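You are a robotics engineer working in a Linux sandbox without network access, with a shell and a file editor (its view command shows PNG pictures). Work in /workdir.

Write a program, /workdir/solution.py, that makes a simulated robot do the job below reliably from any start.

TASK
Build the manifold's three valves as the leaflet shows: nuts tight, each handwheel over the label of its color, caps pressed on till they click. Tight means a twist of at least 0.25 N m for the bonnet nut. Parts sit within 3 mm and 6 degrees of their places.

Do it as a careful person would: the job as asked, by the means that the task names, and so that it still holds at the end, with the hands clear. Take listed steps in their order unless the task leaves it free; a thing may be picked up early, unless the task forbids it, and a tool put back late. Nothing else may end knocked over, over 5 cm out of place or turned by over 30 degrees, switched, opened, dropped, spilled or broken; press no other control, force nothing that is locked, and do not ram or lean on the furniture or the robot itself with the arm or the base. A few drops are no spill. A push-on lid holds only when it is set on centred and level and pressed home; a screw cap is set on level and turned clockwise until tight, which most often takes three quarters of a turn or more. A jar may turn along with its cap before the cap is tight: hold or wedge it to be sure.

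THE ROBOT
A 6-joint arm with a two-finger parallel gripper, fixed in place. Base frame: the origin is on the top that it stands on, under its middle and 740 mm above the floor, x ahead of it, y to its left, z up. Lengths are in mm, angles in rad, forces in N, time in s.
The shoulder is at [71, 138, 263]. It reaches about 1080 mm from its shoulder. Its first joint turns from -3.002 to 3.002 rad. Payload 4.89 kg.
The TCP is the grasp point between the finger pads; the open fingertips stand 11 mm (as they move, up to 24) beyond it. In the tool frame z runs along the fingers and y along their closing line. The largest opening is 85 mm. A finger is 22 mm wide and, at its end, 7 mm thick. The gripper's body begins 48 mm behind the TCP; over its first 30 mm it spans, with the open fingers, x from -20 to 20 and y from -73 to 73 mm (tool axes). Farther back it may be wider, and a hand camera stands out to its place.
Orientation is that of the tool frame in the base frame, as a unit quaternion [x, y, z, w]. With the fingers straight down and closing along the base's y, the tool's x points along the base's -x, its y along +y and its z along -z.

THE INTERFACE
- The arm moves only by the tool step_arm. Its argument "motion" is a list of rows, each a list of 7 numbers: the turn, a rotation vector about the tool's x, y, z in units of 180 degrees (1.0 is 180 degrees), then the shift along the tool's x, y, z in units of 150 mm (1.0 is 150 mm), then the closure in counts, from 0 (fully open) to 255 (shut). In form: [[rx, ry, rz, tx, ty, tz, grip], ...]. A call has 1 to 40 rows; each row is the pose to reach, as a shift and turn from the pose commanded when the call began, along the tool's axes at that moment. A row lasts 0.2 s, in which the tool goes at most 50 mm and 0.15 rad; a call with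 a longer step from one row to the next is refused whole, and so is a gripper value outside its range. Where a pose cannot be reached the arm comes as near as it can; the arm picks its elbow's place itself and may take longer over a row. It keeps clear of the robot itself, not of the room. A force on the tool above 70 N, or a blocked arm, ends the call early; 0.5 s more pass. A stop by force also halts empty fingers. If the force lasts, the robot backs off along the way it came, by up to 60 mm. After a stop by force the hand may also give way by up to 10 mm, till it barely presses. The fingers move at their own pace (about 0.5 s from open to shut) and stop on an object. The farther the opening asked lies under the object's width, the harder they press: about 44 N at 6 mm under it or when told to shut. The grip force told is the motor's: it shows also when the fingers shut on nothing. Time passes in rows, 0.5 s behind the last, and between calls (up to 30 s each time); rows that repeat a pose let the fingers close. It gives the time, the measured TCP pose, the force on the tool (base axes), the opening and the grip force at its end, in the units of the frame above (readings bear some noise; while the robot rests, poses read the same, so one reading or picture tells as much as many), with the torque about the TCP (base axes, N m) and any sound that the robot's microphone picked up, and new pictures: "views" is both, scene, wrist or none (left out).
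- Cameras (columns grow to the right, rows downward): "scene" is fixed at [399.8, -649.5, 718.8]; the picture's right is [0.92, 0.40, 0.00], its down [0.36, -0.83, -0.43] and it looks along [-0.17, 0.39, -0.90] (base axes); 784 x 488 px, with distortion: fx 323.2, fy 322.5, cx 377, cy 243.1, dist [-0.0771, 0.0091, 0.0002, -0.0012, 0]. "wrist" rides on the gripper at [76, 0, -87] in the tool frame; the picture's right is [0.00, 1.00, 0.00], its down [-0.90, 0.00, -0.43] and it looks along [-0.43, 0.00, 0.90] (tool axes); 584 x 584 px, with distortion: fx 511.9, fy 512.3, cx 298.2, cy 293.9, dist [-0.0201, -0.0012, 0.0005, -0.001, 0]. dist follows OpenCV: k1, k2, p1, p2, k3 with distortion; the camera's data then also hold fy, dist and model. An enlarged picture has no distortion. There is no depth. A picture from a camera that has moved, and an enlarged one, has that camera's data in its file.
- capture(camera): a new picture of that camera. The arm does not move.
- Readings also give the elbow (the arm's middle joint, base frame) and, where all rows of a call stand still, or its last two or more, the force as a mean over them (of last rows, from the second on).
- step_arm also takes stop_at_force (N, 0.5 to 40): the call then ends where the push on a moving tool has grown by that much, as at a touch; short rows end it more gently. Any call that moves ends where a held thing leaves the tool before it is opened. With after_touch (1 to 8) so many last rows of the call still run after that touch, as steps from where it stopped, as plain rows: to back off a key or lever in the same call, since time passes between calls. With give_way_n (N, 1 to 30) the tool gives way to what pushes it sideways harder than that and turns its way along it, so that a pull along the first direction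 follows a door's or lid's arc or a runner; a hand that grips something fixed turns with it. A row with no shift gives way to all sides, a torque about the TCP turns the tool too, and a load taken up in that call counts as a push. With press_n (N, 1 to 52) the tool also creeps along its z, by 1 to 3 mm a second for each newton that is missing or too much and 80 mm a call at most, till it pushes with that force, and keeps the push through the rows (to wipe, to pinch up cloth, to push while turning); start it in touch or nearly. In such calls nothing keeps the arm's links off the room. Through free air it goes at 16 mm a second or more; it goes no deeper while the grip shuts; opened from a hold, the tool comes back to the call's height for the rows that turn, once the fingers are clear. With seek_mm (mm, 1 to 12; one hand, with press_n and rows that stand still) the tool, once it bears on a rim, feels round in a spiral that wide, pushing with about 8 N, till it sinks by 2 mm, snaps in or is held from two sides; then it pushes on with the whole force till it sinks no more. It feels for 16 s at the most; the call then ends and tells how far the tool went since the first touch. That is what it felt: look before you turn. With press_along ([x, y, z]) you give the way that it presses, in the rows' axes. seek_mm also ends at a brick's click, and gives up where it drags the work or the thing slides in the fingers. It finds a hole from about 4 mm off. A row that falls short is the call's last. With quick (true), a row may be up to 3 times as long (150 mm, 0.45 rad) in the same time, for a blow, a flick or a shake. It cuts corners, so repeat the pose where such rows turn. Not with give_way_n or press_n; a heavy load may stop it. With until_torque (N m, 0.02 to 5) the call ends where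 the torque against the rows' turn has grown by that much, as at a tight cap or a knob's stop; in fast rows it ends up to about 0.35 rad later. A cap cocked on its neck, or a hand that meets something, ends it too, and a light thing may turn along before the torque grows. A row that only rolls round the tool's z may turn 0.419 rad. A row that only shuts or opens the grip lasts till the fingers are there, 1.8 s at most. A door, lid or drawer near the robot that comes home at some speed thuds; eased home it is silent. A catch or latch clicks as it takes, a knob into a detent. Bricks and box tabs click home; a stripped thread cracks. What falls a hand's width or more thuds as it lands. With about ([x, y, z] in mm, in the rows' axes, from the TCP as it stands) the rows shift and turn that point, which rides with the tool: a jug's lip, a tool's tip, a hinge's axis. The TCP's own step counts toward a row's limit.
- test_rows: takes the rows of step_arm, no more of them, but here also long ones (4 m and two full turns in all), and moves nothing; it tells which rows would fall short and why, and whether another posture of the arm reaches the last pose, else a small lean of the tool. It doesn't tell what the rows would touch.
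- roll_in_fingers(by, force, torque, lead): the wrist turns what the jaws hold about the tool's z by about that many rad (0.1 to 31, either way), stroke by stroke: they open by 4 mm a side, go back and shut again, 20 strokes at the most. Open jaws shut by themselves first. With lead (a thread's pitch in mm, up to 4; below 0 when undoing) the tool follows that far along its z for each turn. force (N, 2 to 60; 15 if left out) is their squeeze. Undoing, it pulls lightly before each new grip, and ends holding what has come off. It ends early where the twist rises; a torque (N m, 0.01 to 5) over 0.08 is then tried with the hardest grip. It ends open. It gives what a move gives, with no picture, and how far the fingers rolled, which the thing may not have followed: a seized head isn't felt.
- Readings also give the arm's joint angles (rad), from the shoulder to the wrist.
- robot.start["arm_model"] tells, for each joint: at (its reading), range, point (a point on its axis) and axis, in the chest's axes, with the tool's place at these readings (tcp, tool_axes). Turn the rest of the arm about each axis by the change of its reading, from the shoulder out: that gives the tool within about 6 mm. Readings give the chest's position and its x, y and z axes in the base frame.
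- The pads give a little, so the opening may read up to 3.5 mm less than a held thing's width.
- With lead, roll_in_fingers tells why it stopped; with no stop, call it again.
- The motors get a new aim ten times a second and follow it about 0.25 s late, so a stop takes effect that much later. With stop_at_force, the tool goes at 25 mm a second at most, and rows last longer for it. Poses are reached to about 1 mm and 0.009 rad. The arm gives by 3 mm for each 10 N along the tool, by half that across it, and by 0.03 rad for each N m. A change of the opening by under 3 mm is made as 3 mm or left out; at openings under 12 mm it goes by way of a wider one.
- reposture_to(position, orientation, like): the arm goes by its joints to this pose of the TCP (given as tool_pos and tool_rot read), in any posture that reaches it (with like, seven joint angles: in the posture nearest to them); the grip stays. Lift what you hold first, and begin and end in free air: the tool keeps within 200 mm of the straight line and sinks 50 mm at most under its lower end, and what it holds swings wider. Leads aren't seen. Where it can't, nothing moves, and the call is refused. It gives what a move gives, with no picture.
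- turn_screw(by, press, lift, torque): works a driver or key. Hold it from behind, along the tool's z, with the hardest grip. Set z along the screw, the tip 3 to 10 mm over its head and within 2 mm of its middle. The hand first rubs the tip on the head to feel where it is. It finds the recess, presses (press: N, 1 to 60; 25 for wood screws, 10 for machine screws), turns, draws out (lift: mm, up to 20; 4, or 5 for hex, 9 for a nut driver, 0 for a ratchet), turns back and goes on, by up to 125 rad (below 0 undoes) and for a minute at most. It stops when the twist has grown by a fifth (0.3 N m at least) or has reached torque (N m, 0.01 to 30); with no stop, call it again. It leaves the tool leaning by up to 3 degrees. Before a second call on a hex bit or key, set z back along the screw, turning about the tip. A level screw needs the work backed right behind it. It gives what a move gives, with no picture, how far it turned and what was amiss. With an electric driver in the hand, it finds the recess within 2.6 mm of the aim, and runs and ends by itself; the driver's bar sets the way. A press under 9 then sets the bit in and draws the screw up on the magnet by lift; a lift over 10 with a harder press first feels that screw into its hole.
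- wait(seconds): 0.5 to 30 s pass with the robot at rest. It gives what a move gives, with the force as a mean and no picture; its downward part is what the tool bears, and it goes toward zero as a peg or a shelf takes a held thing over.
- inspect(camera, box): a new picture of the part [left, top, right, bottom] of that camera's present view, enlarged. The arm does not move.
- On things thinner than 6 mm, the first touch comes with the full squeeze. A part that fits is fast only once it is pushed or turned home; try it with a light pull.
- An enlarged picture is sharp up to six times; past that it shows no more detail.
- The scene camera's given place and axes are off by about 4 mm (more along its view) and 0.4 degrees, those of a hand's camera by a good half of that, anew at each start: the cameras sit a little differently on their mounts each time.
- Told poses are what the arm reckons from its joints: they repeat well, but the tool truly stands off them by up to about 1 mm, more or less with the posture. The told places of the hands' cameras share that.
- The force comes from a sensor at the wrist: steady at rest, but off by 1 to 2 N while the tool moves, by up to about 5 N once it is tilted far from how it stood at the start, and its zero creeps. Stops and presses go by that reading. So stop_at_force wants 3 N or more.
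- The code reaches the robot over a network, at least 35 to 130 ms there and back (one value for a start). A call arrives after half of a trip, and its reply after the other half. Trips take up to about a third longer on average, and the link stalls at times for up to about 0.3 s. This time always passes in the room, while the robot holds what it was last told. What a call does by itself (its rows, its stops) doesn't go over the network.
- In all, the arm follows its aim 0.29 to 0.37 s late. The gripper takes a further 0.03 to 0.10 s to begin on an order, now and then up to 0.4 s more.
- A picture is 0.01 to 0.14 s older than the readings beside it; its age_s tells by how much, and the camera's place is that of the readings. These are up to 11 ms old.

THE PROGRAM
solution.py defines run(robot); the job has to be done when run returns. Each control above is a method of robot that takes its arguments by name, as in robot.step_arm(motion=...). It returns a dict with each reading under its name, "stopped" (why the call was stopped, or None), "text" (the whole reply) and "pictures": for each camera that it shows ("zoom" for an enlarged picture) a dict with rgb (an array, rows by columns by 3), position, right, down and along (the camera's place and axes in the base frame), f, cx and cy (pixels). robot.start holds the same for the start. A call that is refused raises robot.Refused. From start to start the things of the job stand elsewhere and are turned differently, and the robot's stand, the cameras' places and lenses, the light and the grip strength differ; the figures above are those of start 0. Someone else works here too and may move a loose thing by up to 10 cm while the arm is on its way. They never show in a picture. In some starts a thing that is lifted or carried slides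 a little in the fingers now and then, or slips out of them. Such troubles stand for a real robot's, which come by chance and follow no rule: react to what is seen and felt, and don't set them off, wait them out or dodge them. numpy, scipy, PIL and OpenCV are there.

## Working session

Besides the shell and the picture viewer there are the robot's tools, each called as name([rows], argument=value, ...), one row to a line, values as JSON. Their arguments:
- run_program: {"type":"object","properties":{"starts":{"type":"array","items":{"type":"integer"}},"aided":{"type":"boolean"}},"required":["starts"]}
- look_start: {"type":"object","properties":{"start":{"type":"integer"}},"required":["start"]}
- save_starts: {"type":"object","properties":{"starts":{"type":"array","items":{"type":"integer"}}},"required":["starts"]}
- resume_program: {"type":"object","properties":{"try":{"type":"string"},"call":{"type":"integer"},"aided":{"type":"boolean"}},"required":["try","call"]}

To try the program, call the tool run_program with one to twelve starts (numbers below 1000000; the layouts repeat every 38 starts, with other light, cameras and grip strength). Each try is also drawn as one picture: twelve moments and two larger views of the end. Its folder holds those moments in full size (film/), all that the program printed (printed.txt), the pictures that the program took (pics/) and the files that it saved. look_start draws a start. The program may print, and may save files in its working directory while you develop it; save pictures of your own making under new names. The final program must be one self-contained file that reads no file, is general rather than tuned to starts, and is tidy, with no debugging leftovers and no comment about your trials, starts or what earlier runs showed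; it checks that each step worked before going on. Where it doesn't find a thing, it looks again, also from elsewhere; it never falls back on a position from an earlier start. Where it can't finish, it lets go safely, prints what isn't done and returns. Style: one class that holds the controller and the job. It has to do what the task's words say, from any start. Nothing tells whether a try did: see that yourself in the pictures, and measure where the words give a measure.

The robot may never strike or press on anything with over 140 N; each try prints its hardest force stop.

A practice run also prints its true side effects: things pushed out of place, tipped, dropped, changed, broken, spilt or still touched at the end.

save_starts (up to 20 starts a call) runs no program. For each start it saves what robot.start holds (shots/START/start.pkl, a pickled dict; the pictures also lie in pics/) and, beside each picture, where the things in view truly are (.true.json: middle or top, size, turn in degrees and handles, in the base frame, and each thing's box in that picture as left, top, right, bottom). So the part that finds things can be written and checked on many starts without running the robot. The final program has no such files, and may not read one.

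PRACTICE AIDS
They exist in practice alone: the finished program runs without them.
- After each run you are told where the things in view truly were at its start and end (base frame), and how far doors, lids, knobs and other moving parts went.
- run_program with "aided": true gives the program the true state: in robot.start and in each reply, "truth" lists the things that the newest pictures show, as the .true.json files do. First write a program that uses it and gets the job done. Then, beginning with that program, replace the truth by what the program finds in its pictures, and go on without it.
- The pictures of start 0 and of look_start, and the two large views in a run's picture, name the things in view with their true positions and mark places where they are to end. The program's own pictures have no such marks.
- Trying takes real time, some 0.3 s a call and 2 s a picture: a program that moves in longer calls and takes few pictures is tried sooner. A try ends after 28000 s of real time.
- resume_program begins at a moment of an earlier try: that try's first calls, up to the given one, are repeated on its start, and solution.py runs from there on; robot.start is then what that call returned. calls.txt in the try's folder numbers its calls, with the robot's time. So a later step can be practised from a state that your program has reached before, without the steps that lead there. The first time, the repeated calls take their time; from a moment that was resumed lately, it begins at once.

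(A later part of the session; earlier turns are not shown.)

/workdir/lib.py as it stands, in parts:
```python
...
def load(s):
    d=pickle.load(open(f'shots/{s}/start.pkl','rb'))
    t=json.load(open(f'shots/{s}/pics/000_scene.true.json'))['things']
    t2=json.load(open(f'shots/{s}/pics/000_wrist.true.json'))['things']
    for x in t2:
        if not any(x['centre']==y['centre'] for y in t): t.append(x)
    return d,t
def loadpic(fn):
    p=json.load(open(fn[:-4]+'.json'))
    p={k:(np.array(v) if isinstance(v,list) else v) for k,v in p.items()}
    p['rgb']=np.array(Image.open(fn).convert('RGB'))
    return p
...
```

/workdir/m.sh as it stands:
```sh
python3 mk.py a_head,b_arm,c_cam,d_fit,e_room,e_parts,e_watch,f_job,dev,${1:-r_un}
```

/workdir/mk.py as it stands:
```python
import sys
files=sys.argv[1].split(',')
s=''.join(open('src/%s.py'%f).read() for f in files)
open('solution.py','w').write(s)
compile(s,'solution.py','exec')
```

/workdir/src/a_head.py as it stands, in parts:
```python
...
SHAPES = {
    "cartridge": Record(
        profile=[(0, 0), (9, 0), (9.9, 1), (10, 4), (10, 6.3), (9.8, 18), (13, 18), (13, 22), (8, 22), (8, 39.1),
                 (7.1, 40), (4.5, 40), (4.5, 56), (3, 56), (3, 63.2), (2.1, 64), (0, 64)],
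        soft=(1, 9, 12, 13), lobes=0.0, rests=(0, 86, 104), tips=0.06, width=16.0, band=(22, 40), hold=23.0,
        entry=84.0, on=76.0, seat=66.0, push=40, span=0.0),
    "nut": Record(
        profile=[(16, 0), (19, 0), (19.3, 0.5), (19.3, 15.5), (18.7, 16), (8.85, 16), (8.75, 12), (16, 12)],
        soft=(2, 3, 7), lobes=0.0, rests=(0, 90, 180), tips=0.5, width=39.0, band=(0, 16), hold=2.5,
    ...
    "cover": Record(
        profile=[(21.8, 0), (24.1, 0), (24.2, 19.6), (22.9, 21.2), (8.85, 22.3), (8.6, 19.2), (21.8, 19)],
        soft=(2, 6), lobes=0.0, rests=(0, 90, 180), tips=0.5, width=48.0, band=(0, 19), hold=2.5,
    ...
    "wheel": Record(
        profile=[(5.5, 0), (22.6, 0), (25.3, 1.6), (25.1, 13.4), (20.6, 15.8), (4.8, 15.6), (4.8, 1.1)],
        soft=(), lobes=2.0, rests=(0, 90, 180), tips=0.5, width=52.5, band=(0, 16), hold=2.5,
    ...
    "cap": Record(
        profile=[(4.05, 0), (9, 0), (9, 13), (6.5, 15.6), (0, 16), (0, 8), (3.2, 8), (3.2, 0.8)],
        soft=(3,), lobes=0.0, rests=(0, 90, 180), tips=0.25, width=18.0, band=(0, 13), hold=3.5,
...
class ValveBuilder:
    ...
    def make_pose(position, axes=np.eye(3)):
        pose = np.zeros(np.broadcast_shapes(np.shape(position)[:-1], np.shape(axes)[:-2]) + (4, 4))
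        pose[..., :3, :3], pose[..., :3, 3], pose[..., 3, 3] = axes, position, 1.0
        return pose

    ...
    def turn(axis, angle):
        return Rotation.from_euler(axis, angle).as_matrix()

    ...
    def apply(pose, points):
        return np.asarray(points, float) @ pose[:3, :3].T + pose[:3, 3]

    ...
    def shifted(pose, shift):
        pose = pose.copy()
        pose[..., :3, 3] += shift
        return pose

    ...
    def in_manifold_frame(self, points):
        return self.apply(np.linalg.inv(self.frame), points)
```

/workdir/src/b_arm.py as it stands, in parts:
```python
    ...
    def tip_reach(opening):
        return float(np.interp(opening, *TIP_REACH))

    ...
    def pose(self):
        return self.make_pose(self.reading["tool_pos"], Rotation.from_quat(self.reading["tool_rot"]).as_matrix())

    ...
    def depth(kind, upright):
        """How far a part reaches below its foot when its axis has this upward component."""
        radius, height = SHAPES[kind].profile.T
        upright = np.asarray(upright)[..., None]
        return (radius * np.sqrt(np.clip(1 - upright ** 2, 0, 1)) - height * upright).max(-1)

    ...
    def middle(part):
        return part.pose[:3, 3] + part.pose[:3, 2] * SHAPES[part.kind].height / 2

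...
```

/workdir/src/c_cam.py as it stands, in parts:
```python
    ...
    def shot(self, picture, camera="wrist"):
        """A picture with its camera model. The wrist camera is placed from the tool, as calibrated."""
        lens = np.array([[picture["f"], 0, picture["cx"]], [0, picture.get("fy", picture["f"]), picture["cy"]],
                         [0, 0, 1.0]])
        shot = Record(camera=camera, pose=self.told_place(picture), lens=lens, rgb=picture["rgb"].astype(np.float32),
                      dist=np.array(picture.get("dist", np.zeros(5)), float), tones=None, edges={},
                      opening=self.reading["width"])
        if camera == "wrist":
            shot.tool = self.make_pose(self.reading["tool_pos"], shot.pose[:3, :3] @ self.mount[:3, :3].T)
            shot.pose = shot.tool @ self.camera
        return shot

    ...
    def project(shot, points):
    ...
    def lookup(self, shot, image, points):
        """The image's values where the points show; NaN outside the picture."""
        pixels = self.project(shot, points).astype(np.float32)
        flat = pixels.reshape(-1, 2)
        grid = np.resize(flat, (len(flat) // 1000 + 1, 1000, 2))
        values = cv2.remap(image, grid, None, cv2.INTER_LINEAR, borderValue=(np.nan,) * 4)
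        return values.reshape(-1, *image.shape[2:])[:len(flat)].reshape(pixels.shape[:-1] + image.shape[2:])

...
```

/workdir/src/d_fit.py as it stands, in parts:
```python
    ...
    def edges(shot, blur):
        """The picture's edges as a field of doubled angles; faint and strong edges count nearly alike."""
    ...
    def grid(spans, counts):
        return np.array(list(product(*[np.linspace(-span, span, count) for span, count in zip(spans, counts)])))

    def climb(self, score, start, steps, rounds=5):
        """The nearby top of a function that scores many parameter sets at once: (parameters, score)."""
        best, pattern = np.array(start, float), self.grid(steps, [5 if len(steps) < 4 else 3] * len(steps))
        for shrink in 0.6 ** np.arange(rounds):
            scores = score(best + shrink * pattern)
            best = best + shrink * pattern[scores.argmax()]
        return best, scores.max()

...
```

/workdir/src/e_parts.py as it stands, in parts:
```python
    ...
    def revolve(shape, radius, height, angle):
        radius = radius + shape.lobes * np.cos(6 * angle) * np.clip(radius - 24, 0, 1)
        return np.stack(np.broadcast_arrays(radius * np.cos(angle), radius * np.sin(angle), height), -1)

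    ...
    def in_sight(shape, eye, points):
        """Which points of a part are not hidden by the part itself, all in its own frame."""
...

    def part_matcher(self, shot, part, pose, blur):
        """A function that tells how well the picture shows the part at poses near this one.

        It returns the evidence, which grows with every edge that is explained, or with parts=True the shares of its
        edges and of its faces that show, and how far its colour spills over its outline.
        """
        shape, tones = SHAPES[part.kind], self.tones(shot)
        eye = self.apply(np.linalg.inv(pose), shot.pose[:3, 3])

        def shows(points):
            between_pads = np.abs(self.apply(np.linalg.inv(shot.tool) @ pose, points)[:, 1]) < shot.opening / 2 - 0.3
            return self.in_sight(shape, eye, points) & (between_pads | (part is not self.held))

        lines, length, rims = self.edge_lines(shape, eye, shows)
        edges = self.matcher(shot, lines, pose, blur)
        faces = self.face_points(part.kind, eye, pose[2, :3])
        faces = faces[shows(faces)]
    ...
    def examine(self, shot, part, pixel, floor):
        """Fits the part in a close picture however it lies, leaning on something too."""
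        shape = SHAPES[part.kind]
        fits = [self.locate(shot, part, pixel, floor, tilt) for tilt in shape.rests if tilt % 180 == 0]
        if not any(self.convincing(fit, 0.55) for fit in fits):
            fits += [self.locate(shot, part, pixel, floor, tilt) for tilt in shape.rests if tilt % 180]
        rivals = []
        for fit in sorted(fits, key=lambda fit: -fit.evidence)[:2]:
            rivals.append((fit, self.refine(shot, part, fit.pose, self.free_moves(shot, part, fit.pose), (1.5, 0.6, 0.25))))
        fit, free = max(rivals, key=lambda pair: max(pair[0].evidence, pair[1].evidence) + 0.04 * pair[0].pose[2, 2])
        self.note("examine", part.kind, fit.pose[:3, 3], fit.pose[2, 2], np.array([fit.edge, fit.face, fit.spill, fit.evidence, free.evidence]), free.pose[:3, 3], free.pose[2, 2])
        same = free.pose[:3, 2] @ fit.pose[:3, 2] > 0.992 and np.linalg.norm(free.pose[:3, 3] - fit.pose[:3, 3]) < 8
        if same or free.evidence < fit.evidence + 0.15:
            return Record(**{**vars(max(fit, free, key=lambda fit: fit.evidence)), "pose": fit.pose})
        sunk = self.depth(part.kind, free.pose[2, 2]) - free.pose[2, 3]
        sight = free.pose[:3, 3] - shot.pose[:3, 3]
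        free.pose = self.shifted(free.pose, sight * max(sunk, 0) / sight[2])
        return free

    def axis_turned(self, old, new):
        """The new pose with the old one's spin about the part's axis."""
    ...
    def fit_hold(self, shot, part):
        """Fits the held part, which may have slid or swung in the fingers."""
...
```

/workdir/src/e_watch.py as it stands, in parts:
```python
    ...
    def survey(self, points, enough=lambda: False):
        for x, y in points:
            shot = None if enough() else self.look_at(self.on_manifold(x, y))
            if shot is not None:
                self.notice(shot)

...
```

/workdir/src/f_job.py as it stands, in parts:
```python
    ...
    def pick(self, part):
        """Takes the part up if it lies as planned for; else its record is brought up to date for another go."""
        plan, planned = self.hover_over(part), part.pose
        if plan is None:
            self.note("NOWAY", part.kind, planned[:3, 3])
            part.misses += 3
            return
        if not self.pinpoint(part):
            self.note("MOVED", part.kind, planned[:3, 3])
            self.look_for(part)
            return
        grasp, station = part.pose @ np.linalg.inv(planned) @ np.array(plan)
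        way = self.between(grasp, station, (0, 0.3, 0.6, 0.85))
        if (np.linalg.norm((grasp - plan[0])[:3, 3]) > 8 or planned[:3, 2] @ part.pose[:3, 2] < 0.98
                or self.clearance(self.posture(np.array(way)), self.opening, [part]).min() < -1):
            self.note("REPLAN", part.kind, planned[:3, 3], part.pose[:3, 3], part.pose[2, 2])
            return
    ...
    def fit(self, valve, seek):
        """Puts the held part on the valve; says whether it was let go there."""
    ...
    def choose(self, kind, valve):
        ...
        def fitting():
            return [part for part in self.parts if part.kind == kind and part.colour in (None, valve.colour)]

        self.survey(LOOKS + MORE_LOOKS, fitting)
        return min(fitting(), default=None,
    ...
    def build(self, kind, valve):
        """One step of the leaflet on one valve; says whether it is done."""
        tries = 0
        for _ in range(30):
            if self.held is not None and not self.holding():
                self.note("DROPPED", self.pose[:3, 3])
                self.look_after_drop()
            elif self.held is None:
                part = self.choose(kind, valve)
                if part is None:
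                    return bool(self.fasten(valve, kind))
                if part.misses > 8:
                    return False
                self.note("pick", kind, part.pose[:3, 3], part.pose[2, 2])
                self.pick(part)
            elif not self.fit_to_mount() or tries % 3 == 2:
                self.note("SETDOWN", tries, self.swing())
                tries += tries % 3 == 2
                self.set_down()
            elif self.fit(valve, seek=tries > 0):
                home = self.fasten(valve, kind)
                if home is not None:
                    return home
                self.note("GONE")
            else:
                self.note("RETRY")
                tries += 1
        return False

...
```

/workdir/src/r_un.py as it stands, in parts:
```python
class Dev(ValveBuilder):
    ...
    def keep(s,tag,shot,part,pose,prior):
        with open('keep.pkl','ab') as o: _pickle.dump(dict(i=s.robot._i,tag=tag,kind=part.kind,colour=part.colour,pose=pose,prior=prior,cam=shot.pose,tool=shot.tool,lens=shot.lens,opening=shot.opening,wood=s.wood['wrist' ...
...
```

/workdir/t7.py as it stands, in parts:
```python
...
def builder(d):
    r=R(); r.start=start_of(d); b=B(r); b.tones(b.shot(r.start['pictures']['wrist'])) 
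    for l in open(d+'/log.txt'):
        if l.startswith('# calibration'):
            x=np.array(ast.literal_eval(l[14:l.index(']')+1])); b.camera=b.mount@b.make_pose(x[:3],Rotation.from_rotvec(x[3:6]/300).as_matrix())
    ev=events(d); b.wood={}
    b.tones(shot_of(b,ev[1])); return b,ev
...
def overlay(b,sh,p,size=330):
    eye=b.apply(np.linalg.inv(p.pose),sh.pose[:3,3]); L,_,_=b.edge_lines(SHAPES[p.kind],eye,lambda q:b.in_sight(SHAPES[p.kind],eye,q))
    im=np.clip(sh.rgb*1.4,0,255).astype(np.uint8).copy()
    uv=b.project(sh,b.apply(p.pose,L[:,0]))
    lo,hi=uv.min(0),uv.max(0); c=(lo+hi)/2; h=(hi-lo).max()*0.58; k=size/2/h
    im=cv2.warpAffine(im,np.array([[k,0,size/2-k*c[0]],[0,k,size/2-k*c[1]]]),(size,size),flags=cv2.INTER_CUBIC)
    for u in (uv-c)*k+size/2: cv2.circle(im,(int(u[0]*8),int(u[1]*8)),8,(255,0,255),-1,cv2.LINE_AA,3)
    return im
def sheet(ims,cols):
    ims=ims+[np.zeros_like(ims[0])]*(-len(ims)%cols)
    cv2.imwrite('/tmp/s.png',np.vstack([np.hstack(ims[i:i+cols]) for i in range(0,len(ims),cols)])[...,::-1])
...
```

```bash
cd /workdir && cat t9.py t7.py off.py; ls runs | tail -20; ls runs/027_start0 | head; ls runs/027_start0/pics | wc -l
```

```text
from t7 import *
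import sys
INIT={'cartridge':([(0,0),(9,0),(10,1),(10,4),(10,6.5),(10,18),(13,18),(13,22),(8,22),(8,39.2),(7.2,40),(4.5,40),(4.5,56),(3,56),(3,63.2),(2.2,64),(0,64)],(1,)),
 'nut':([(16,0),(19,0),(19.3,.5),(19.3,15.5),(18.7,16),(9,16),(8.75,13),(16,13)],(2,3,7)),
 'cover':([(21.5,0),(24.3,0),(24.3,20),(23.3,21.5),(9,22),(9,19),(21.5,19)],(2,6)),
 'wheel':([(5.8,0),(22,0),(25.3,1.5),(25.3,13),(21.5,16),(4.8,16),(4.8,1)],()),
 'cap':([(4.2,0),(9,0),(9,13),(6.5,15.5),(0,16),(0,8),(3.2,8),(3.2,1)],(3,6))}
k=sys.argv[1]; S=SHAPES[k]; S.profile=np.array(INIT[k][0],float); S.soft=INIT[k][1]
D=[]
for d in ['runs/021_start2','runs/021_start13','runs/022_start3','runs/022_start9','runs/017_start2','runs/018_start3','runs/018_start8']:
    for b,tag,sh,p,e in samples(d):
        if p.kind==k and len(D)<34: p.true=p.pose.copy(); D.append((b,sh,p))
def pol(b,sh,p,steps):
    for blur,st in steps:
        sc=b.part_matcher(sh,p,p.pose,blur); P=p.pose
        f=lambda x: b.shifted(P@b.make_pose([0,0,0],Rotation.from_rotvec(x[:,3:]/25).as_matrix()),x[:,:3])
        v=sh.pose[:3,2]
        def g(x):
            Q=f(x); return sc(Q)-0.02*((Q[:,:3,3]-p.true[:3,3])@v)**2-(10 if p.tilt in(0,180) else 0)*(1-Q[:,:3,2]@p.true[:3,2])*10
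        x,q=b.climb(g,[0]*6,[st]*6,4); p.pose=f(x[None])[0]
    return sc(p.pose[None],True)[0][0]
for b,sh,p in D:
    if k=='wheel':
        c=[p.pose@b.make_pose([0,0,0],b.turn('z',a)) for a in np.radians(np.arange(0,60,6))]
        p.pose=max(c,key=lambda q:b.part_matcher(sh,p,q,1.0)(q[None])[0])
    pol(b,sh,p,((1,2),(.4,.8)))
ang=np.linspace(0,2*np.pi,72,endpoint=False)
def ring(i,G):
    tot=np.zeros(len(G)); n=0
    for b,sh,p in D:
        eye=b.apply(np.linalg.inv(p.pose),sh.pose[:3,3]); P=b.revolve(S,*S.profile[i],ang); T=b.revolve(S,*S.profile[i],ang+.01)
        vis=b.in_sight(S,eye,P)
        if vis.sum()<3: continue
        t=b.project(sh,b.apply(p.pose,T[vis]))-b.project(sh,b.apply(p.pose,P[vis])); a=2*np.arctan2(t[:,1],t[:,0]); w=-np.c_[np.cos(a),np.sin(a)]
        Q=b.revolve(S,S.profile[i,0]+G[:,:1],S.profile[i,1]+G[:,1:],ang[vis])
        tot+=np.nan_to_num(b.lookup(sh,b.edges(sh,0.9*1.4),b.apply(p.pose,Q))*w).sum((1,2)); n+=vis.sum()
    return tot/max(n,1)
for it in range(3):
    G=D[0][0].grid((0.9,1.2),(13,13)); res=[]
    for i in range(len(S.profile)):
        if S.profile[i,0]==0: res.append(0); continue
        r=ring(i,G); j=(r-0.01*(G**2).sum(1)).argmax(); res.append(r[j])
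        if i not in S.soft and r[j]>0.2: S.profile[i]+=G[j]
    if k=='wheel':
        o=[]
        for L in (1.4,1.7,2,2.3,2.6):
            S.lobes=L; o.append((ring(2,G[84:85])[0]+ring(3,G[84:85])[0],L))
        S.lobes=max(o)[1]
    q=[pol(b,sh,p,((.4,.5),(.25,.3))) for b,sh,p in D]
print(k,S.lobes,np.round(np.mean(q),2),[(round(float(a),2),round(float(z),2),round(float(r),2)) for (a,z),r in zip(S.profile,res)])
from off import *
exec(source('a_head,b_arm,c_cam,d_fit,e_room,e_parts,e_watch'))
KIND={'valve cartridge':'cartridge','bonnet nut':'nut','chrome cover':'cover','stem cap':'cap'}
class B(ValveBuilder):
    def note(s,*a): pass
def tparts(b,truth):
    out=[]
    for t in truth or []:
        n=t['name']; k='wheel' if 'handwheel' in n else KIND.get(n)
        if k: out.append(Record(kind=k,colour=n.split()[0] if k=='wheel' else None,centre=np.array(t['centre']),tilt=t['tilt'],yaw=t['yaw']))
    return out
def builder(d):
    r=R(); r.start=start_of(d); b=B(r); b.tones(b.shot(r.start['pictures']['wrist'])) 
    for l in open(d+'/log.txt'):
        if l.startswith('# calibration'):
            x=np.array(ast.literal_eval(l[14:l.index(']')+1])); b.camera=b.mount@b.make_pose(x[:3],Rotation.from_rotvec(x[3:6]/300).as_matrix())
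    ev=events(d); b.wood={}
    b.tones(shot_of(b,ev[1])); return b,ev
def samples(d):
    """(tag, shot, part with true pose)"""
    b,ev=builder(d); axis={}
    for e in ev:
        if 'zoom' not in e['fn']: continue
        n=[x for x in e['notes'] if x.split()[0] in('hover','hold','POSE')]
        if not n: continue
        tag,kind=n[-1].split()[:2]; sh=shot_of(b,e)
        c=[p for p in tparts(b,e['truth']) if p.kind==kind and (p.centre[2]>40)==(tag=='hold') or p.kind==kind and tag=='hold']
        if not c: continue
        p=min(c,key=lambda p:np.linalg.norm(b.project(sh,p.centre)-292)+(np.linalg.norm(p.centre-e['pos']) if tag=='hold' else 0)*20)
        if tag!='hold' and np.linalg.norm(b.project(sh,p.centre)-292)>120: continue
        if tag=='POSE': axis[kind]=np.array(ast.literal_eval('['+n[-1].split('[')[2].split(']')[0]+']'))
        a=axis.get(kind,np.array([1.,0,0]))
        if tag=='hold':
            if 'flip' in open(d+'/solution.py').read().lower().split('class guard')[1]:
                sw=float(n[-1].split()[-1]); a=sh.tool[:3,:3]@[np.sin(sw),0,-np.cos(sw)]; p.tilt=np.degrees(np.arccos(a[2]))
            elif p.tilt>3: continue
        Rm=b.turn('z',np.arctan2(a[1],a[0]))@b.turn('y',np.radians(p.tilt))
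        p.pose=b.make_pose(p.centre-Rm[:,2]*SHAPES[kind].height/2,Rm)
        yield b,tag,sh,p,e
def overlay(b,sh,p,size=330):
    eye=b.apply(np.linalg.inv(p.pose),sh.pose[:3,3]); L,_,_=b.edge_lines(SHAPES[p.kind],eye,lambda q:b.in_sight(SHAPES[p.kind],eye,q))
    im=np.clip(sh.rgb*1.4,0,255).astype(np.uint8).copy()
    uv=b.project(sh,b.apply(p.pose,L[:,0]))
    lo,hi=uv.min(0),uv.max(0); c=(lo+hi)/2; h=(hi-lo).max()*0.58; k=size/2/h
    im=cv2.warpAffine(im,np.array([[k,0,size/2-k*c[0]],[0,k,size/2-k*c[1]]]),(size,size),flags=cv2.INTER_CUBIC)
    for u in (uv-c)*k+size/2: cv2.circle(im,(int(u[0]*8),int(u[1]*8)),8,(255,0,255),-1,cv2.LINE_AA,3)
    return im
def sheet(ims,cols):
    ims=ims+[np.zeros_like(ims[0])]*(-len(ims)%cols)
    cv2.imwrite('/tmp/s.png',np.vstack([np.hstack(ims[i:i+cols]) for i in range(0,len(ims),cols)])[...,::-1])
def polish(b,sh,p):
    if p.kind=='wheel':
        c=[p.pose@b.make_pose([0,0,0],b.turn('z',a)) for a in np.radians(np.arange(0,60,6))]
        p.pose=max(c,key=lambda q:b.part_matcher(sh,p,q,1.0)(q[None])[0])
    for blur,st in ((1.0,2),(0.4,0.8),(0.25,0.4)):
        sc=b.part_matcher(sh,p,p.pose,blur); P=p.pose
        f=lambda x: b.shifted(P@b.make_pose([0,0,0],Rotation.from_rotvec(x[:,3:]/25).as_matrix()),x[:,:3])
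        x,q=b.climb(lambda x:sc(f(x)),[0]*6,[st]*6,5); p.pose=f(x[None])[0]
    return sc(p.pose[None],True)
if __name__=='__main__':
    D=[]
    for d in ['runs/017_start2','runs/018_start3','runs/018_start8','runs/021_start2','runs/021_start13','runs/022_start3','runs/022_start9']:
        for b,tag,sh,p,e in samples(d):
            q=polish(b,sh,p); sh.edges={}; D.append((tag,p.kind,p.colour,p.tilt,p.pose,e['fn'],sh.pose,sh.lens,[x[0] for x in q]))
    pickle.dump(D,open('fit.pkl','wb'))
    for k in SHAPES:
        for tag in ('hover','hold','POSE'):
            q=np.array([x[-1] for x in D if x[0]==tag and x[1]==k]); print(k,tag,len(q),q.mean(0).round(2),q.min(0).round(2)[:2])
import sys,numpy as np,pickle
def source(files): return ''.join(open('/workdir/src/%s.py'%f).read() for f in files.split(','))
from lib import load
class R:
    def note(s,*a): pass
LAY=pickle.load(open('/workdir/lay.pkl','rb'))
import json,re,glob,ast,os
from lib import loadpic
def events(d):
    """log lines joined with pictures: list of dict(kind, notes, pos, pic, truth)"""
    pics=sorted(glob.glob(d+'/pics/*.png')); pics=[p for p in pics if not os.path.basename(p).startswith('000_')]
    tr={}
    if os.path.exists(d+'/truth.pkl'):
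        with open(d+'/truth.pkl','rb') as f:
            while True:
                try: i,t=pickle.load(f); tr[i]=t
                except EOFError: break
    out=[]; notes=[]; pos=None; width=None
    for l in open(d+'/log.txt'):
        if l[0]=='#': notes.append(l[2:].strip()); continue
        i=int(l.split()[0])
        m=re.search(r'\} [\d.]+ (\[.*?\]) \[.*?\] \[.*?\] ([\d.]+)',l)
        if m: pos=np.array(ast.literal_eval(m.group(1))); width=float(m.group(2))
        if 'inspect' in l or "'views'" in l or 'capture' in l:
            if not pics: break
            out.append(dict(i=i,notes=notes,pos=pos,width=width,fn=pics.pop(0),truth=tr.get(i))); notes=[]
    return out
def start_of(d):
    s=int(d.rstrip('/').split('start')[1])
    st=dict(load(0)[0]); 
    if s<28: return load(s)[0]
    st['pictures']={'wrist':loadpic(d+'/pics/000_wrist.png'),'scene':loadpic(d+'/pics/000_scene.png')}
    l=open(d+'/log.txt').readline(); st.update(ast.literal_eval(l[2:]))
    return st
def shot_of(b,e):
    b.reading=dict(b.reading,tool_pos=e['pos'],width=e['width']); return b.shot(loadpic(e['fn']))
019_start1
020_start1
021_start13
021_start2
022_start3
022_start9
023_start13
023_start2
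023_start3
024_start3
025_start3
026_start3
027_start0
027_start1
027_start15
027_start4
027_start5
027_start6
027_start7
027_start9
calls.txt
film
film.png
keep.pkl
log.txt
pics
printed.txt
solution.py
224
```

```bash
cd /workdir && cat > t16.py <<'E'
from t7 import *
import sys
def kept(d):
    b,ev=builder(d); fn={e['i']:e['fn'] for e in ev}
    with open(d+'/keep.pkl','rb') as f:
        while True:
            try: k=pickle.load(f)
            except EOFError: return
            if k['i'] not in fn: continue
            sh=b.shot(loadpic(fn[k['i']])); sh.pose,sh.tool,sh.opening=k['cam'],k['tool'],k['opening']
            assert np.allclose(sh.lens,k['lens'])
            b.wood['wrist']=k['wood']
            yield b,sh,Record(kind=k['kind'],colour=k['colour'],pose=k['pose'],prior=k['prior'],tag=k['tag'],i=k['i'],d=d)
if __name__=='__main__':
  k=sys.argv[1]; S=SHAPES[k]; D=[]
  for d in sorted(glob.glob('runs/027_*')):
    for b,sh,p in kept(d):
        if p.kind==k and p.pose[2,2]>0.995 and np.linalg.norm((p.pose-p.prior)[:3,3])<(1.2 if p.tag=='hold' else 9): D.append((b,sh,p))
  D=D[::max(1,len(D)//30)]
  print(len(D),sum(p.tag=='hold' for _,_,p in D))
  def pol(b,sh,p,steps):
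    b.held=p if p.tag=='hold' else None
    for blur,st in steps:
        sc=b.part_matcher(sh,p,p.pose,blur); P=p.pose
        f=lambda x: b.shifted(P@b.make_pose([0,0,0],b.turn('z',x[:,2]/25*bool(S.lobes))),np.c_[x[:,:2],0*x[:,0]])
        x,q=b.climb(lambda x:sc(f(x)),[0]*3,[st]*3,4); p.pose=f(x[None])[0]
    return sc(p.pose[None],True)[0][0]
  for b,sh,p in D:
    if k=='wheel':
        c=[p.pose@b.make_pose([0,0,0],b.turn('z',a)) for a in np.radians(np.arange(0,60,6))]
        p.pose=max(c,key=lambda q:b.part_matcher(sh,p,q,1.0)(q[None])[0])
    pol(b,sh,p,((1,1),(.4,.5)))
  ang=np.linspace(0,2*np.pi,72,endpoint=False)
  def ring(i,G,tag=None):
    tot=np.zeros(len(G)); n=0
    for b,sh,p in D:
        if tag and p.tag!=tag: continue
        eye=b.apply(np.linalg.inv(p.pose),sh.pose[:3,3]); P=b.revolve(S,*S.profile[i],ang); T=b.revolve(S,*S.profile[i],ang+.01)
        vis=b.in_sight(S,eye,P)
        if p.tag=='hold': vis&=np.abs(b.apply(np.linalg.inv(sh.tool)@p.pose,P)[:,1])<sh.opening/2-.3
        if vis.sum()<3: continue
        t=b.project(sh,b.apply(p.pose,T[vis]))-b.project(sh,b.apply(p.pose,P[vis])); a=2*np.arctan2(t[:,1],t[:,0]); w=-np.c_[np.cos(a),np.sin(a)]
        Q=b.revolve(S,S.profile[i,0]+G[:,:1],S.profile[i,1]+G[:,1:],ang[vis])
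        tot+=np.nan_to_num(b.lookup(sh,b.edges(sh,0.9*1.4),b.apply(p.pose,Q))*w).sum((1,2)); n+=vis.sum()
    return tot/max(n,1)
  q0=np.mean([pol(b,sh,p,((.25,.3),)) for b,sh,p in D])
  for it in range(4):
    G=D[0][0].grid((0.6,0.9),(13,13)); res=[]
    for i in range(len(S.profile)):
        if S.profile[i,0]==0: res.append(0); continue
        r=ring(i,G); j=(r-0.01*(G**2).sum(1)).argmax(); res.append(r[j])
        if i not in S.soft and r[j]>0.2: S.profile[i]+=G[j]
    q=[pol(b,sh,p,((.4,.5),(.25,.3))) for b,sh,p in D]
  print(k,round(q0,2),np.round(np.mean(q),2),[(round(float(a),2),round(float(z),2),round(float(r),2)) for (a,z),r in zip(S.profile,res)])
  print('shift',np.round([np.mean([(p.pose-p.prior)[:3,3]@sh.tool[:3,:3] for b,sh,p in D if p.tag==t],0) for t in('hover','hold')],2).tolist())
E
(for k in cartridge nut cap; do python3 t16.py $k; done > /tmp/a.txt 2>&1 &  for k in cover wheel; do python3 t16.py $k; done > /tmp/b.txt 2>&1; wait); cat /tmp/a.txt /tmp/b.txt
```

```text
45 21
cartridge 0.56 0.62 [(0.0, 0.0, 0.0), (9.0, 0.0, 0.77), (10.4, 1.9, 0.65), (10.1, 4.15, 0.78), (10.0, 6.0, 0.74), (9.8, 18.0, 0.0), (12.9, 18.45, 0.74), (12.9, 22.0, 0.68), (8.0, 22.15, 0.43), (8.0, 39.1, 0.56), (7.0, 40.15, 0.54), (4.4, 39.7, 0.35), (4.5, 56.0, 0.23), (3.0, 56.0, 0.36), (3.0, 63.05, 0.54), (2.0, 64.15, 0.42), (0.0, 64.0, 0.0)]
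shift [[-0.04, -0.14, -0.01], [-0.0, -0.01, -0.0]]
48 22
nut 0.53 0.63 [(15.3, 0.45, 0.53), (18.8, -0.15, 0.45), (19.3, 0.5, 0.42), (19.3, 15.5, 0.43), (18.5, 16.0, 0.62), (8.65, 16.0, 0.8), (8.45, 12.3, 0.4), (16.0, 12.0, 0.0)]
shift [[-0.12, -0.3, 0.0], [0.07, -0.02, -0.0]]
39 19
cap 0.73 0.75 [(4.05, 0.0, 0.0), (9.1, 0.3, 0.76), (9.0, 13.15, 0.71), (6.5, 15.6, 0.14), (0.0, 16.0, 0.0), (0.0, 8.0, 0.0), (3.2, 8.0, 0.0), (3.2, 0.8, 0.0)]
shift [[0.04, -0.05, -0.03], [0.1, 0.03, 0.0]]
51 23
cover 0.44 0.61 [(21.3, 0.15, 0.17), (23.8, -0.3, 0.6), (24.2, 19.6, 0.3), (22.6, 20.3, 0.68), (8.65, 21.85, 0.73), (8.6, 18.0, 0.62), (21.8, 19.0, 0.0)]
shift [[-0.02, -0.05, 0.03], [-0.13, 0.01, 0.05]]
32 12
wheel 0.54 0.65 [(4.7, 1.65, 0.47), (22.3, 0.6, 0.52), (25.2, 3.1, 0.61), (25.2, 12.35, 0.63), (20.3, 15.8, 0.56), (4.7, 15.45, 0.8), (4.7, 1.7, 0.48)]
shift [[0.28, -0.15, 0.07], [0.08, 0.02, 0.04]]
```

```bash
cd /workdir && cp -r src src_v3 && python3 - <<'E'
s=open('src/a_head.py').read()
import re
rep={
"""[(0, 0), (9, 0), (9.9, 1), (10, 4), (10, 6.3), (9.8, 18), (13, 18), (13, 22), (8, 22), (8, 39.1),
                 (7.1, 40), (4.5, 40), (4.5, 56), (3, 56), (3, 63.2), (2.1, 64), (0, 64)]""":
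"""[(0, 0), (9, 0), (10.2, 1.7), (10.1, 4.1), (10, 6), (9.8, 18.4), (12.9, 18.4), (12.9, 22), (8, 22.1),
                 (8, 39.1), (7, 40.1), (4.4, 39.9), (4.5, 56), (3, 56), (3, 63.1), (2, 64.1), (0, 64)]""",
"[(16, 0), (19, 0), (19.3, 0.5), (19.3, 15.5), (18.7, 16), (8.85, 16), (8.75, 12), (16, 12)]":
"[(15.3, 0.3), (18.8, 0), (19.2, 0.5), (19.2, 15.5), (18.5, 16), (8.65, 16), (8.45, 12.3), (15.3, 12)]",
"[(21.8, 0), (24.1, 0), (24.2, 19.6), (22.9, 21.2), (8.85, 22.3), (8.6, 19.2), (21.8, 19)]":
"[(21.3, 0), (23.8, -0.2), (23.9, 18.8), (22.6, 20.3), (8.65, 21.85), (8.6, 18), (21.3, 18)]",
"[(5.5, 0), (22.6, 0), (25.3, 1.6), (25.1, 13.4), (20.6, 15.8), (4.8, 15.6), (4.8, 1.1)]":
"[(5.5, 0), (22.3, 0.4), (25.2, 3.1), (25.2, 12.35), (20.3, 15.8), (4.7, 15.5), (4.7, 1.7)]",
"[(4.05, 0), (9, 0), (9, 13), (6.5, 15.6)":"[(4.05, 0), (9.05, 0.2), (9, 13.1), (6.5, 15.6)"}
for a,b in rep.items():
    assert a in s; s=s.replace(a,b)
open('src/a_head.py','w').write(s)
E
cat > t17.py <<'E'
from t16 import *
k=sys.argv[1]; out=[]; ims=[]
for d in sorted(glob.glob('runs/027_*')):
    for b,sh,p in kept(d):
        if p.kind==k and p.tag=='hold' and np.linalg.norm((p.pose-p.prior)[:3,3])<1.2 and len(out)<14:
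            p.in_hand=np.linalg.inv(sh.tool)@p.prior; b.held=p
            still,slid=b.fit_hold(sh,p)
            out.append(np.r_[(still.pose-p.prior)[:3,3]@sh.tool[:3,:3],(slid.pose-p.prior)[:3,3]@sh.tool[:3,:3],still.edge,still.evidence,slid.evidence-still.evidence])
            if len(ims)<2: p.pose=still.pose; ims.append(overlay(b,sh,p,380))
print(k,np.median(out,0).round(2).tolist(),np.std(out,0).round(2).tolist())
cv2.imwrite('/tmp/o_%s.png'%k,np.vstack(ims)[...,::-1])
E
(for k in cartridge nut cap; do python3 t17.py $k; done > /tmp/a.txt 2>&1 &  for k in cover wheel; do python3 t17.py $k; done > /tmp/b.txt 2>&1; wait); cat /tmp/a.txt /tmp/b.txt; python3 -c "
import cv2,numpy as np
cv2.imwrite('/tmp/s.png',np.hstack([cv2.imread('/tmp/o_%s.png'%k) for k in ('cartridge','nut','cover','wheel')]))"
```

```text
cartridge [-0.02, -0.04, 0.0, -0.56, 0.0, 1.58, 0.62, 0.65, 0.0] [0.28, 0.06, 0.0, 1.81, 0.11, 3.72, 0.04, 0.03, 0.03]
nut [-0.06, -0.01, 0.0, 0.19, -0.01, -0.31, 0.57, 0.83, 0.02] [0.31, 0.04, 0.0, 0.26, 0.05, 0.52, 0.04, 0.09, 0.04]
cap [0.06, 0.03, -0.0, 0.49, 0.01, -0.57, 0.65, 0.47, 0.01] [0.14, 0.06, 0.0, 0.15, 0.04, 0.22, 0.02, 0.19, 0.02]
cover [-0.06, 0.0, -0.0, 0.12, -0.0, -0.17, 0.56, 0.79, 0.02] [0.32, 0.05, 0.0, 0.38, 0.05, 0.36, 0.03, 0.05, 0.03]
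wheel [-0.14, 0.02, -0.0, -0.31, 0.02, 0.17, 0.62, 0.9, 0.03] [0.37, 0.3, 0.0, 0.73, 0.08, 0.84, 0.09, 0.16, 0.04]
```

View /tmp/s.png

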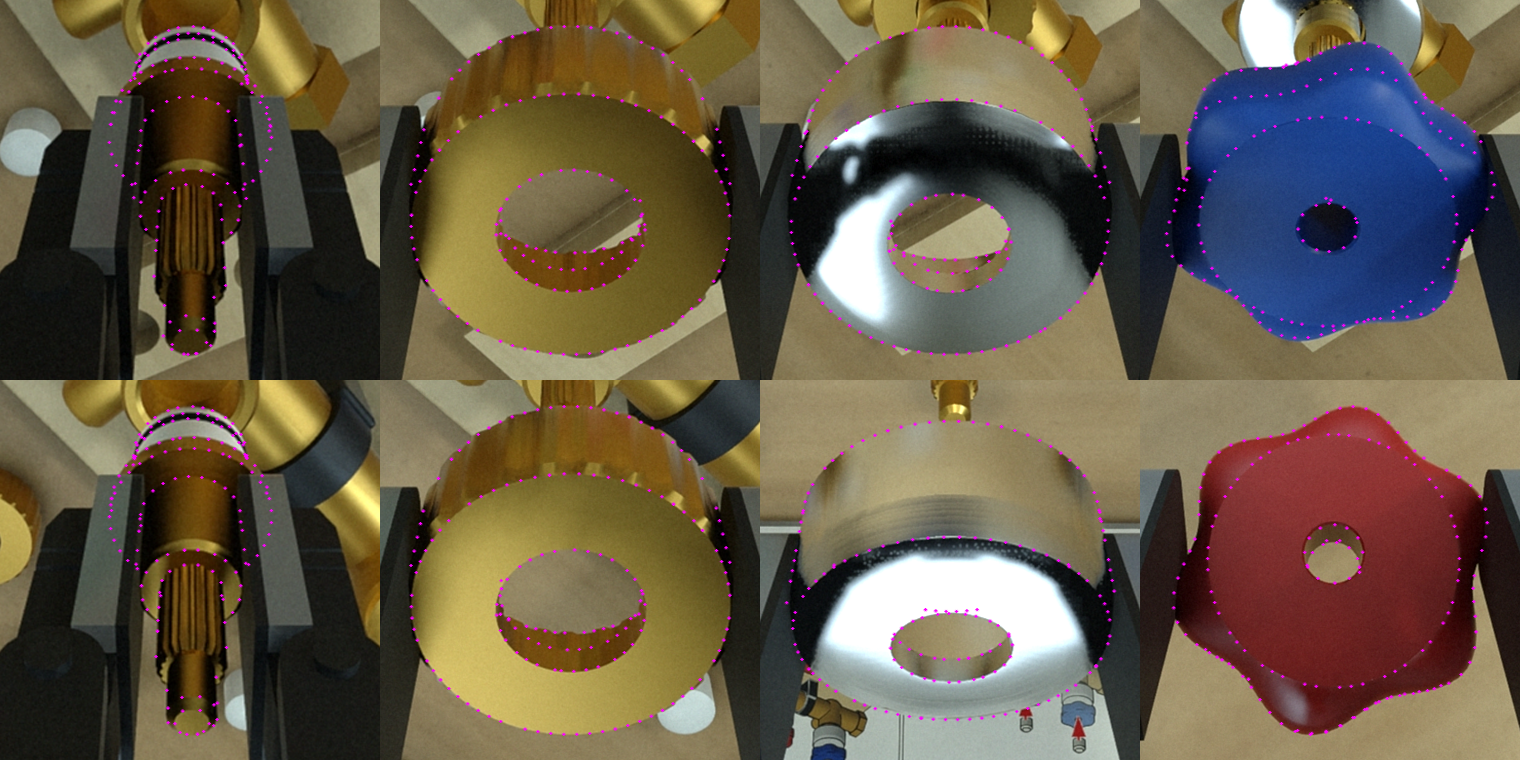

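```bash
cd /workdir && python3 - <<'E'
def sub(f,a,b):
    s=open(f).read(); assert s.count(a)==1,(f,a,s.count(a)); open(f,'w').write(s.replace(a,b))
sub('src/e_parts.py','''        def shows(points):
            between_pads = np.abs(self.apply(np.linalg.inv(shot.tool) @ pose, points)[:, 1]) < shot.opening / 2 - 0.3
            return self.in_sight(shape, eye, points) & (between_pads | (part is not self.held))
''','''        def shows(points):
            if part is self.held:
                free = np.abs(self.apply(np.linalg.inv(shot.tool) @ pose, points)[:, 1]) < shot.opening / 2 - 0.3
            else:
                free = self.lookup(shot, self.fingers(shot), self.apply(pose, points)) != 1
            return self.in_sight(shape, eye, points) & free
''')
sub('src/e_parts.py','''    def part_matcher(self''','''    def fingers(self, shot):
        """An image that is 1 where the picture shows the fingers."""
        if shot.fingers is None:
            shot.fingers = np.zeros(shot.rgb.shape[:2], np.float32)
            tip = self.tip_reach(shot.opening)
            for side in (-1, 1):
                corners = [(x, side * (shot.opening / 2 + y), tip - z) for x in (-11.5, 11.5)
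                           for y, z in ((0, -0.5), (7.5, -0.5), (20, 36), (30, 60), (0, 60))]
                pixels = self.project(shot, self.apply(shot.tool, corners)).astype(np.int32)
                cv2.fillConvexPoly(shot.fingers, cv2.convexHull(pixels), 1.0)
        return shot.fingers

    def part_matcher(self''')
sub('src/c_cam.py','tones=None, edges={},','tones=None, fingers=None, edges={},')
sub('src/e_parts.py','''        if same or free.evidence < fit.evidence + 0.15:
            return Record(**{**vars(max(fit, free, key=lambda fit: fit.evidence)), "pose": fit.pose})
        sunk = self.depth(part.kind, free.pose[2, 2]) - free.pose[2, 3]
''','''        sunk = self.depth(part.kind, free.pose[2, 2]) - free.pose[2, 3]
        if same:
            return Record(**{**vars(max(fit, free, key=lambda fit: fit.evidence)), "pose": fit.pose})
        if free.evidence < max(fit.evidence + 0.15, 0.62):
            return fit
''')
sub('src/f_job.py','''            part.misses += 3
            return
''','''            part.misses += 3
            self.survey([self.in_manifold_frame(planned[:3, 3])[:2]])
            return
''')
sub('src/f_job.py','''            return [part for part in self.parts if part.kind == kind and part.colour in (None, valve.colour)]
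''','''            return [part for part in self.parts
                    if part.kind == kind and part.colour in (None, valve.colour) and part.misses < 8]
''')
sub('src/f_job.py','''                if part.misses > 8:
                    return False
''','')
E
cat > t18.py <<'E'
from t16 import *
out={}; ims=[]
for d in sorted(glob.glob('runs/027_*'))[:3]:
    for b,sh,p in kept(d):
        if p.tag=='hover':
            b.held=None
            f=b.examine(sh,p,b.project(sh,b.middle(p)),0. if p.pose[2,3]<1 else p.pose[2,3])
            out.setdefault(p.kind,[]).append([f.edge,f.face,f.spill,f.evidence,np.linalg.norm((f.pose-p.pose)[:3,3])])
            if len(ims)<12 and len(out[p.kind])<3:
                im=sh.rgb.copy(); im[...,0]+=80*b.fingers(sh); ims.append(cv2.resize(np.clip(im,0,255).astype(np.uint8),(250,250)))
for k,v in out.items(): print(k,np.mean(v,0).round(2),np.min(v,0).round(2),np.max(v,0).round(2))
sheet(ims,5)
E
python3 t18.py
```

```text
cartridge [0.61 0.89 0.   0.84 0.04] [0.58 0.82 0.   0.81 0.01] [0.66 0.92 0.01 0.87 0.11]
nut [0.67 0.96 0.   0.96 0.08] [0.61 0.93 0.   0.88 0.  ] [0.74 0.99 0.   1.02 0.15]
cover [0.79 0.96 0.   1.03 0.42] [0.74 0.89 0.   0.98 0.2 ] [0.86 1.   0.   1.08 0.92]
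wheel [0.67 0.86 0.   0.98 0.27] [0.63 0.72 0.   0.91 0.15] [0.75 0.94 0.   1.08 0.4 ]
cap [0.85 0.86 0.   0.89 0.04] [0.83 0.78 0.   0.83 0.03] [0.86 1.   0.   0.95 0.06]
```

View /tmp/s.png

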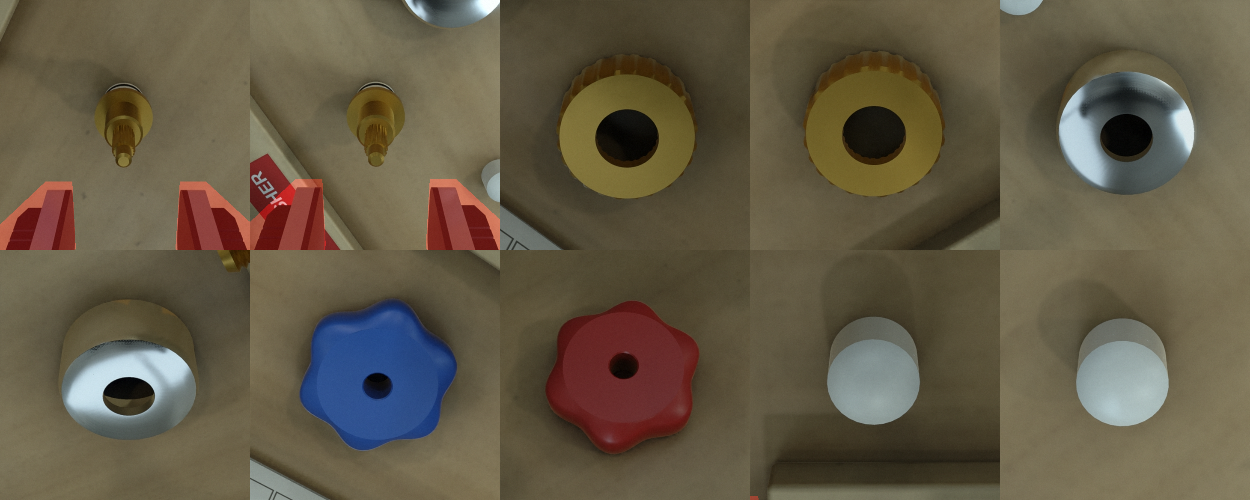

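```bash
cd /workdir && sh m.sh
```

```text
(no output)
```

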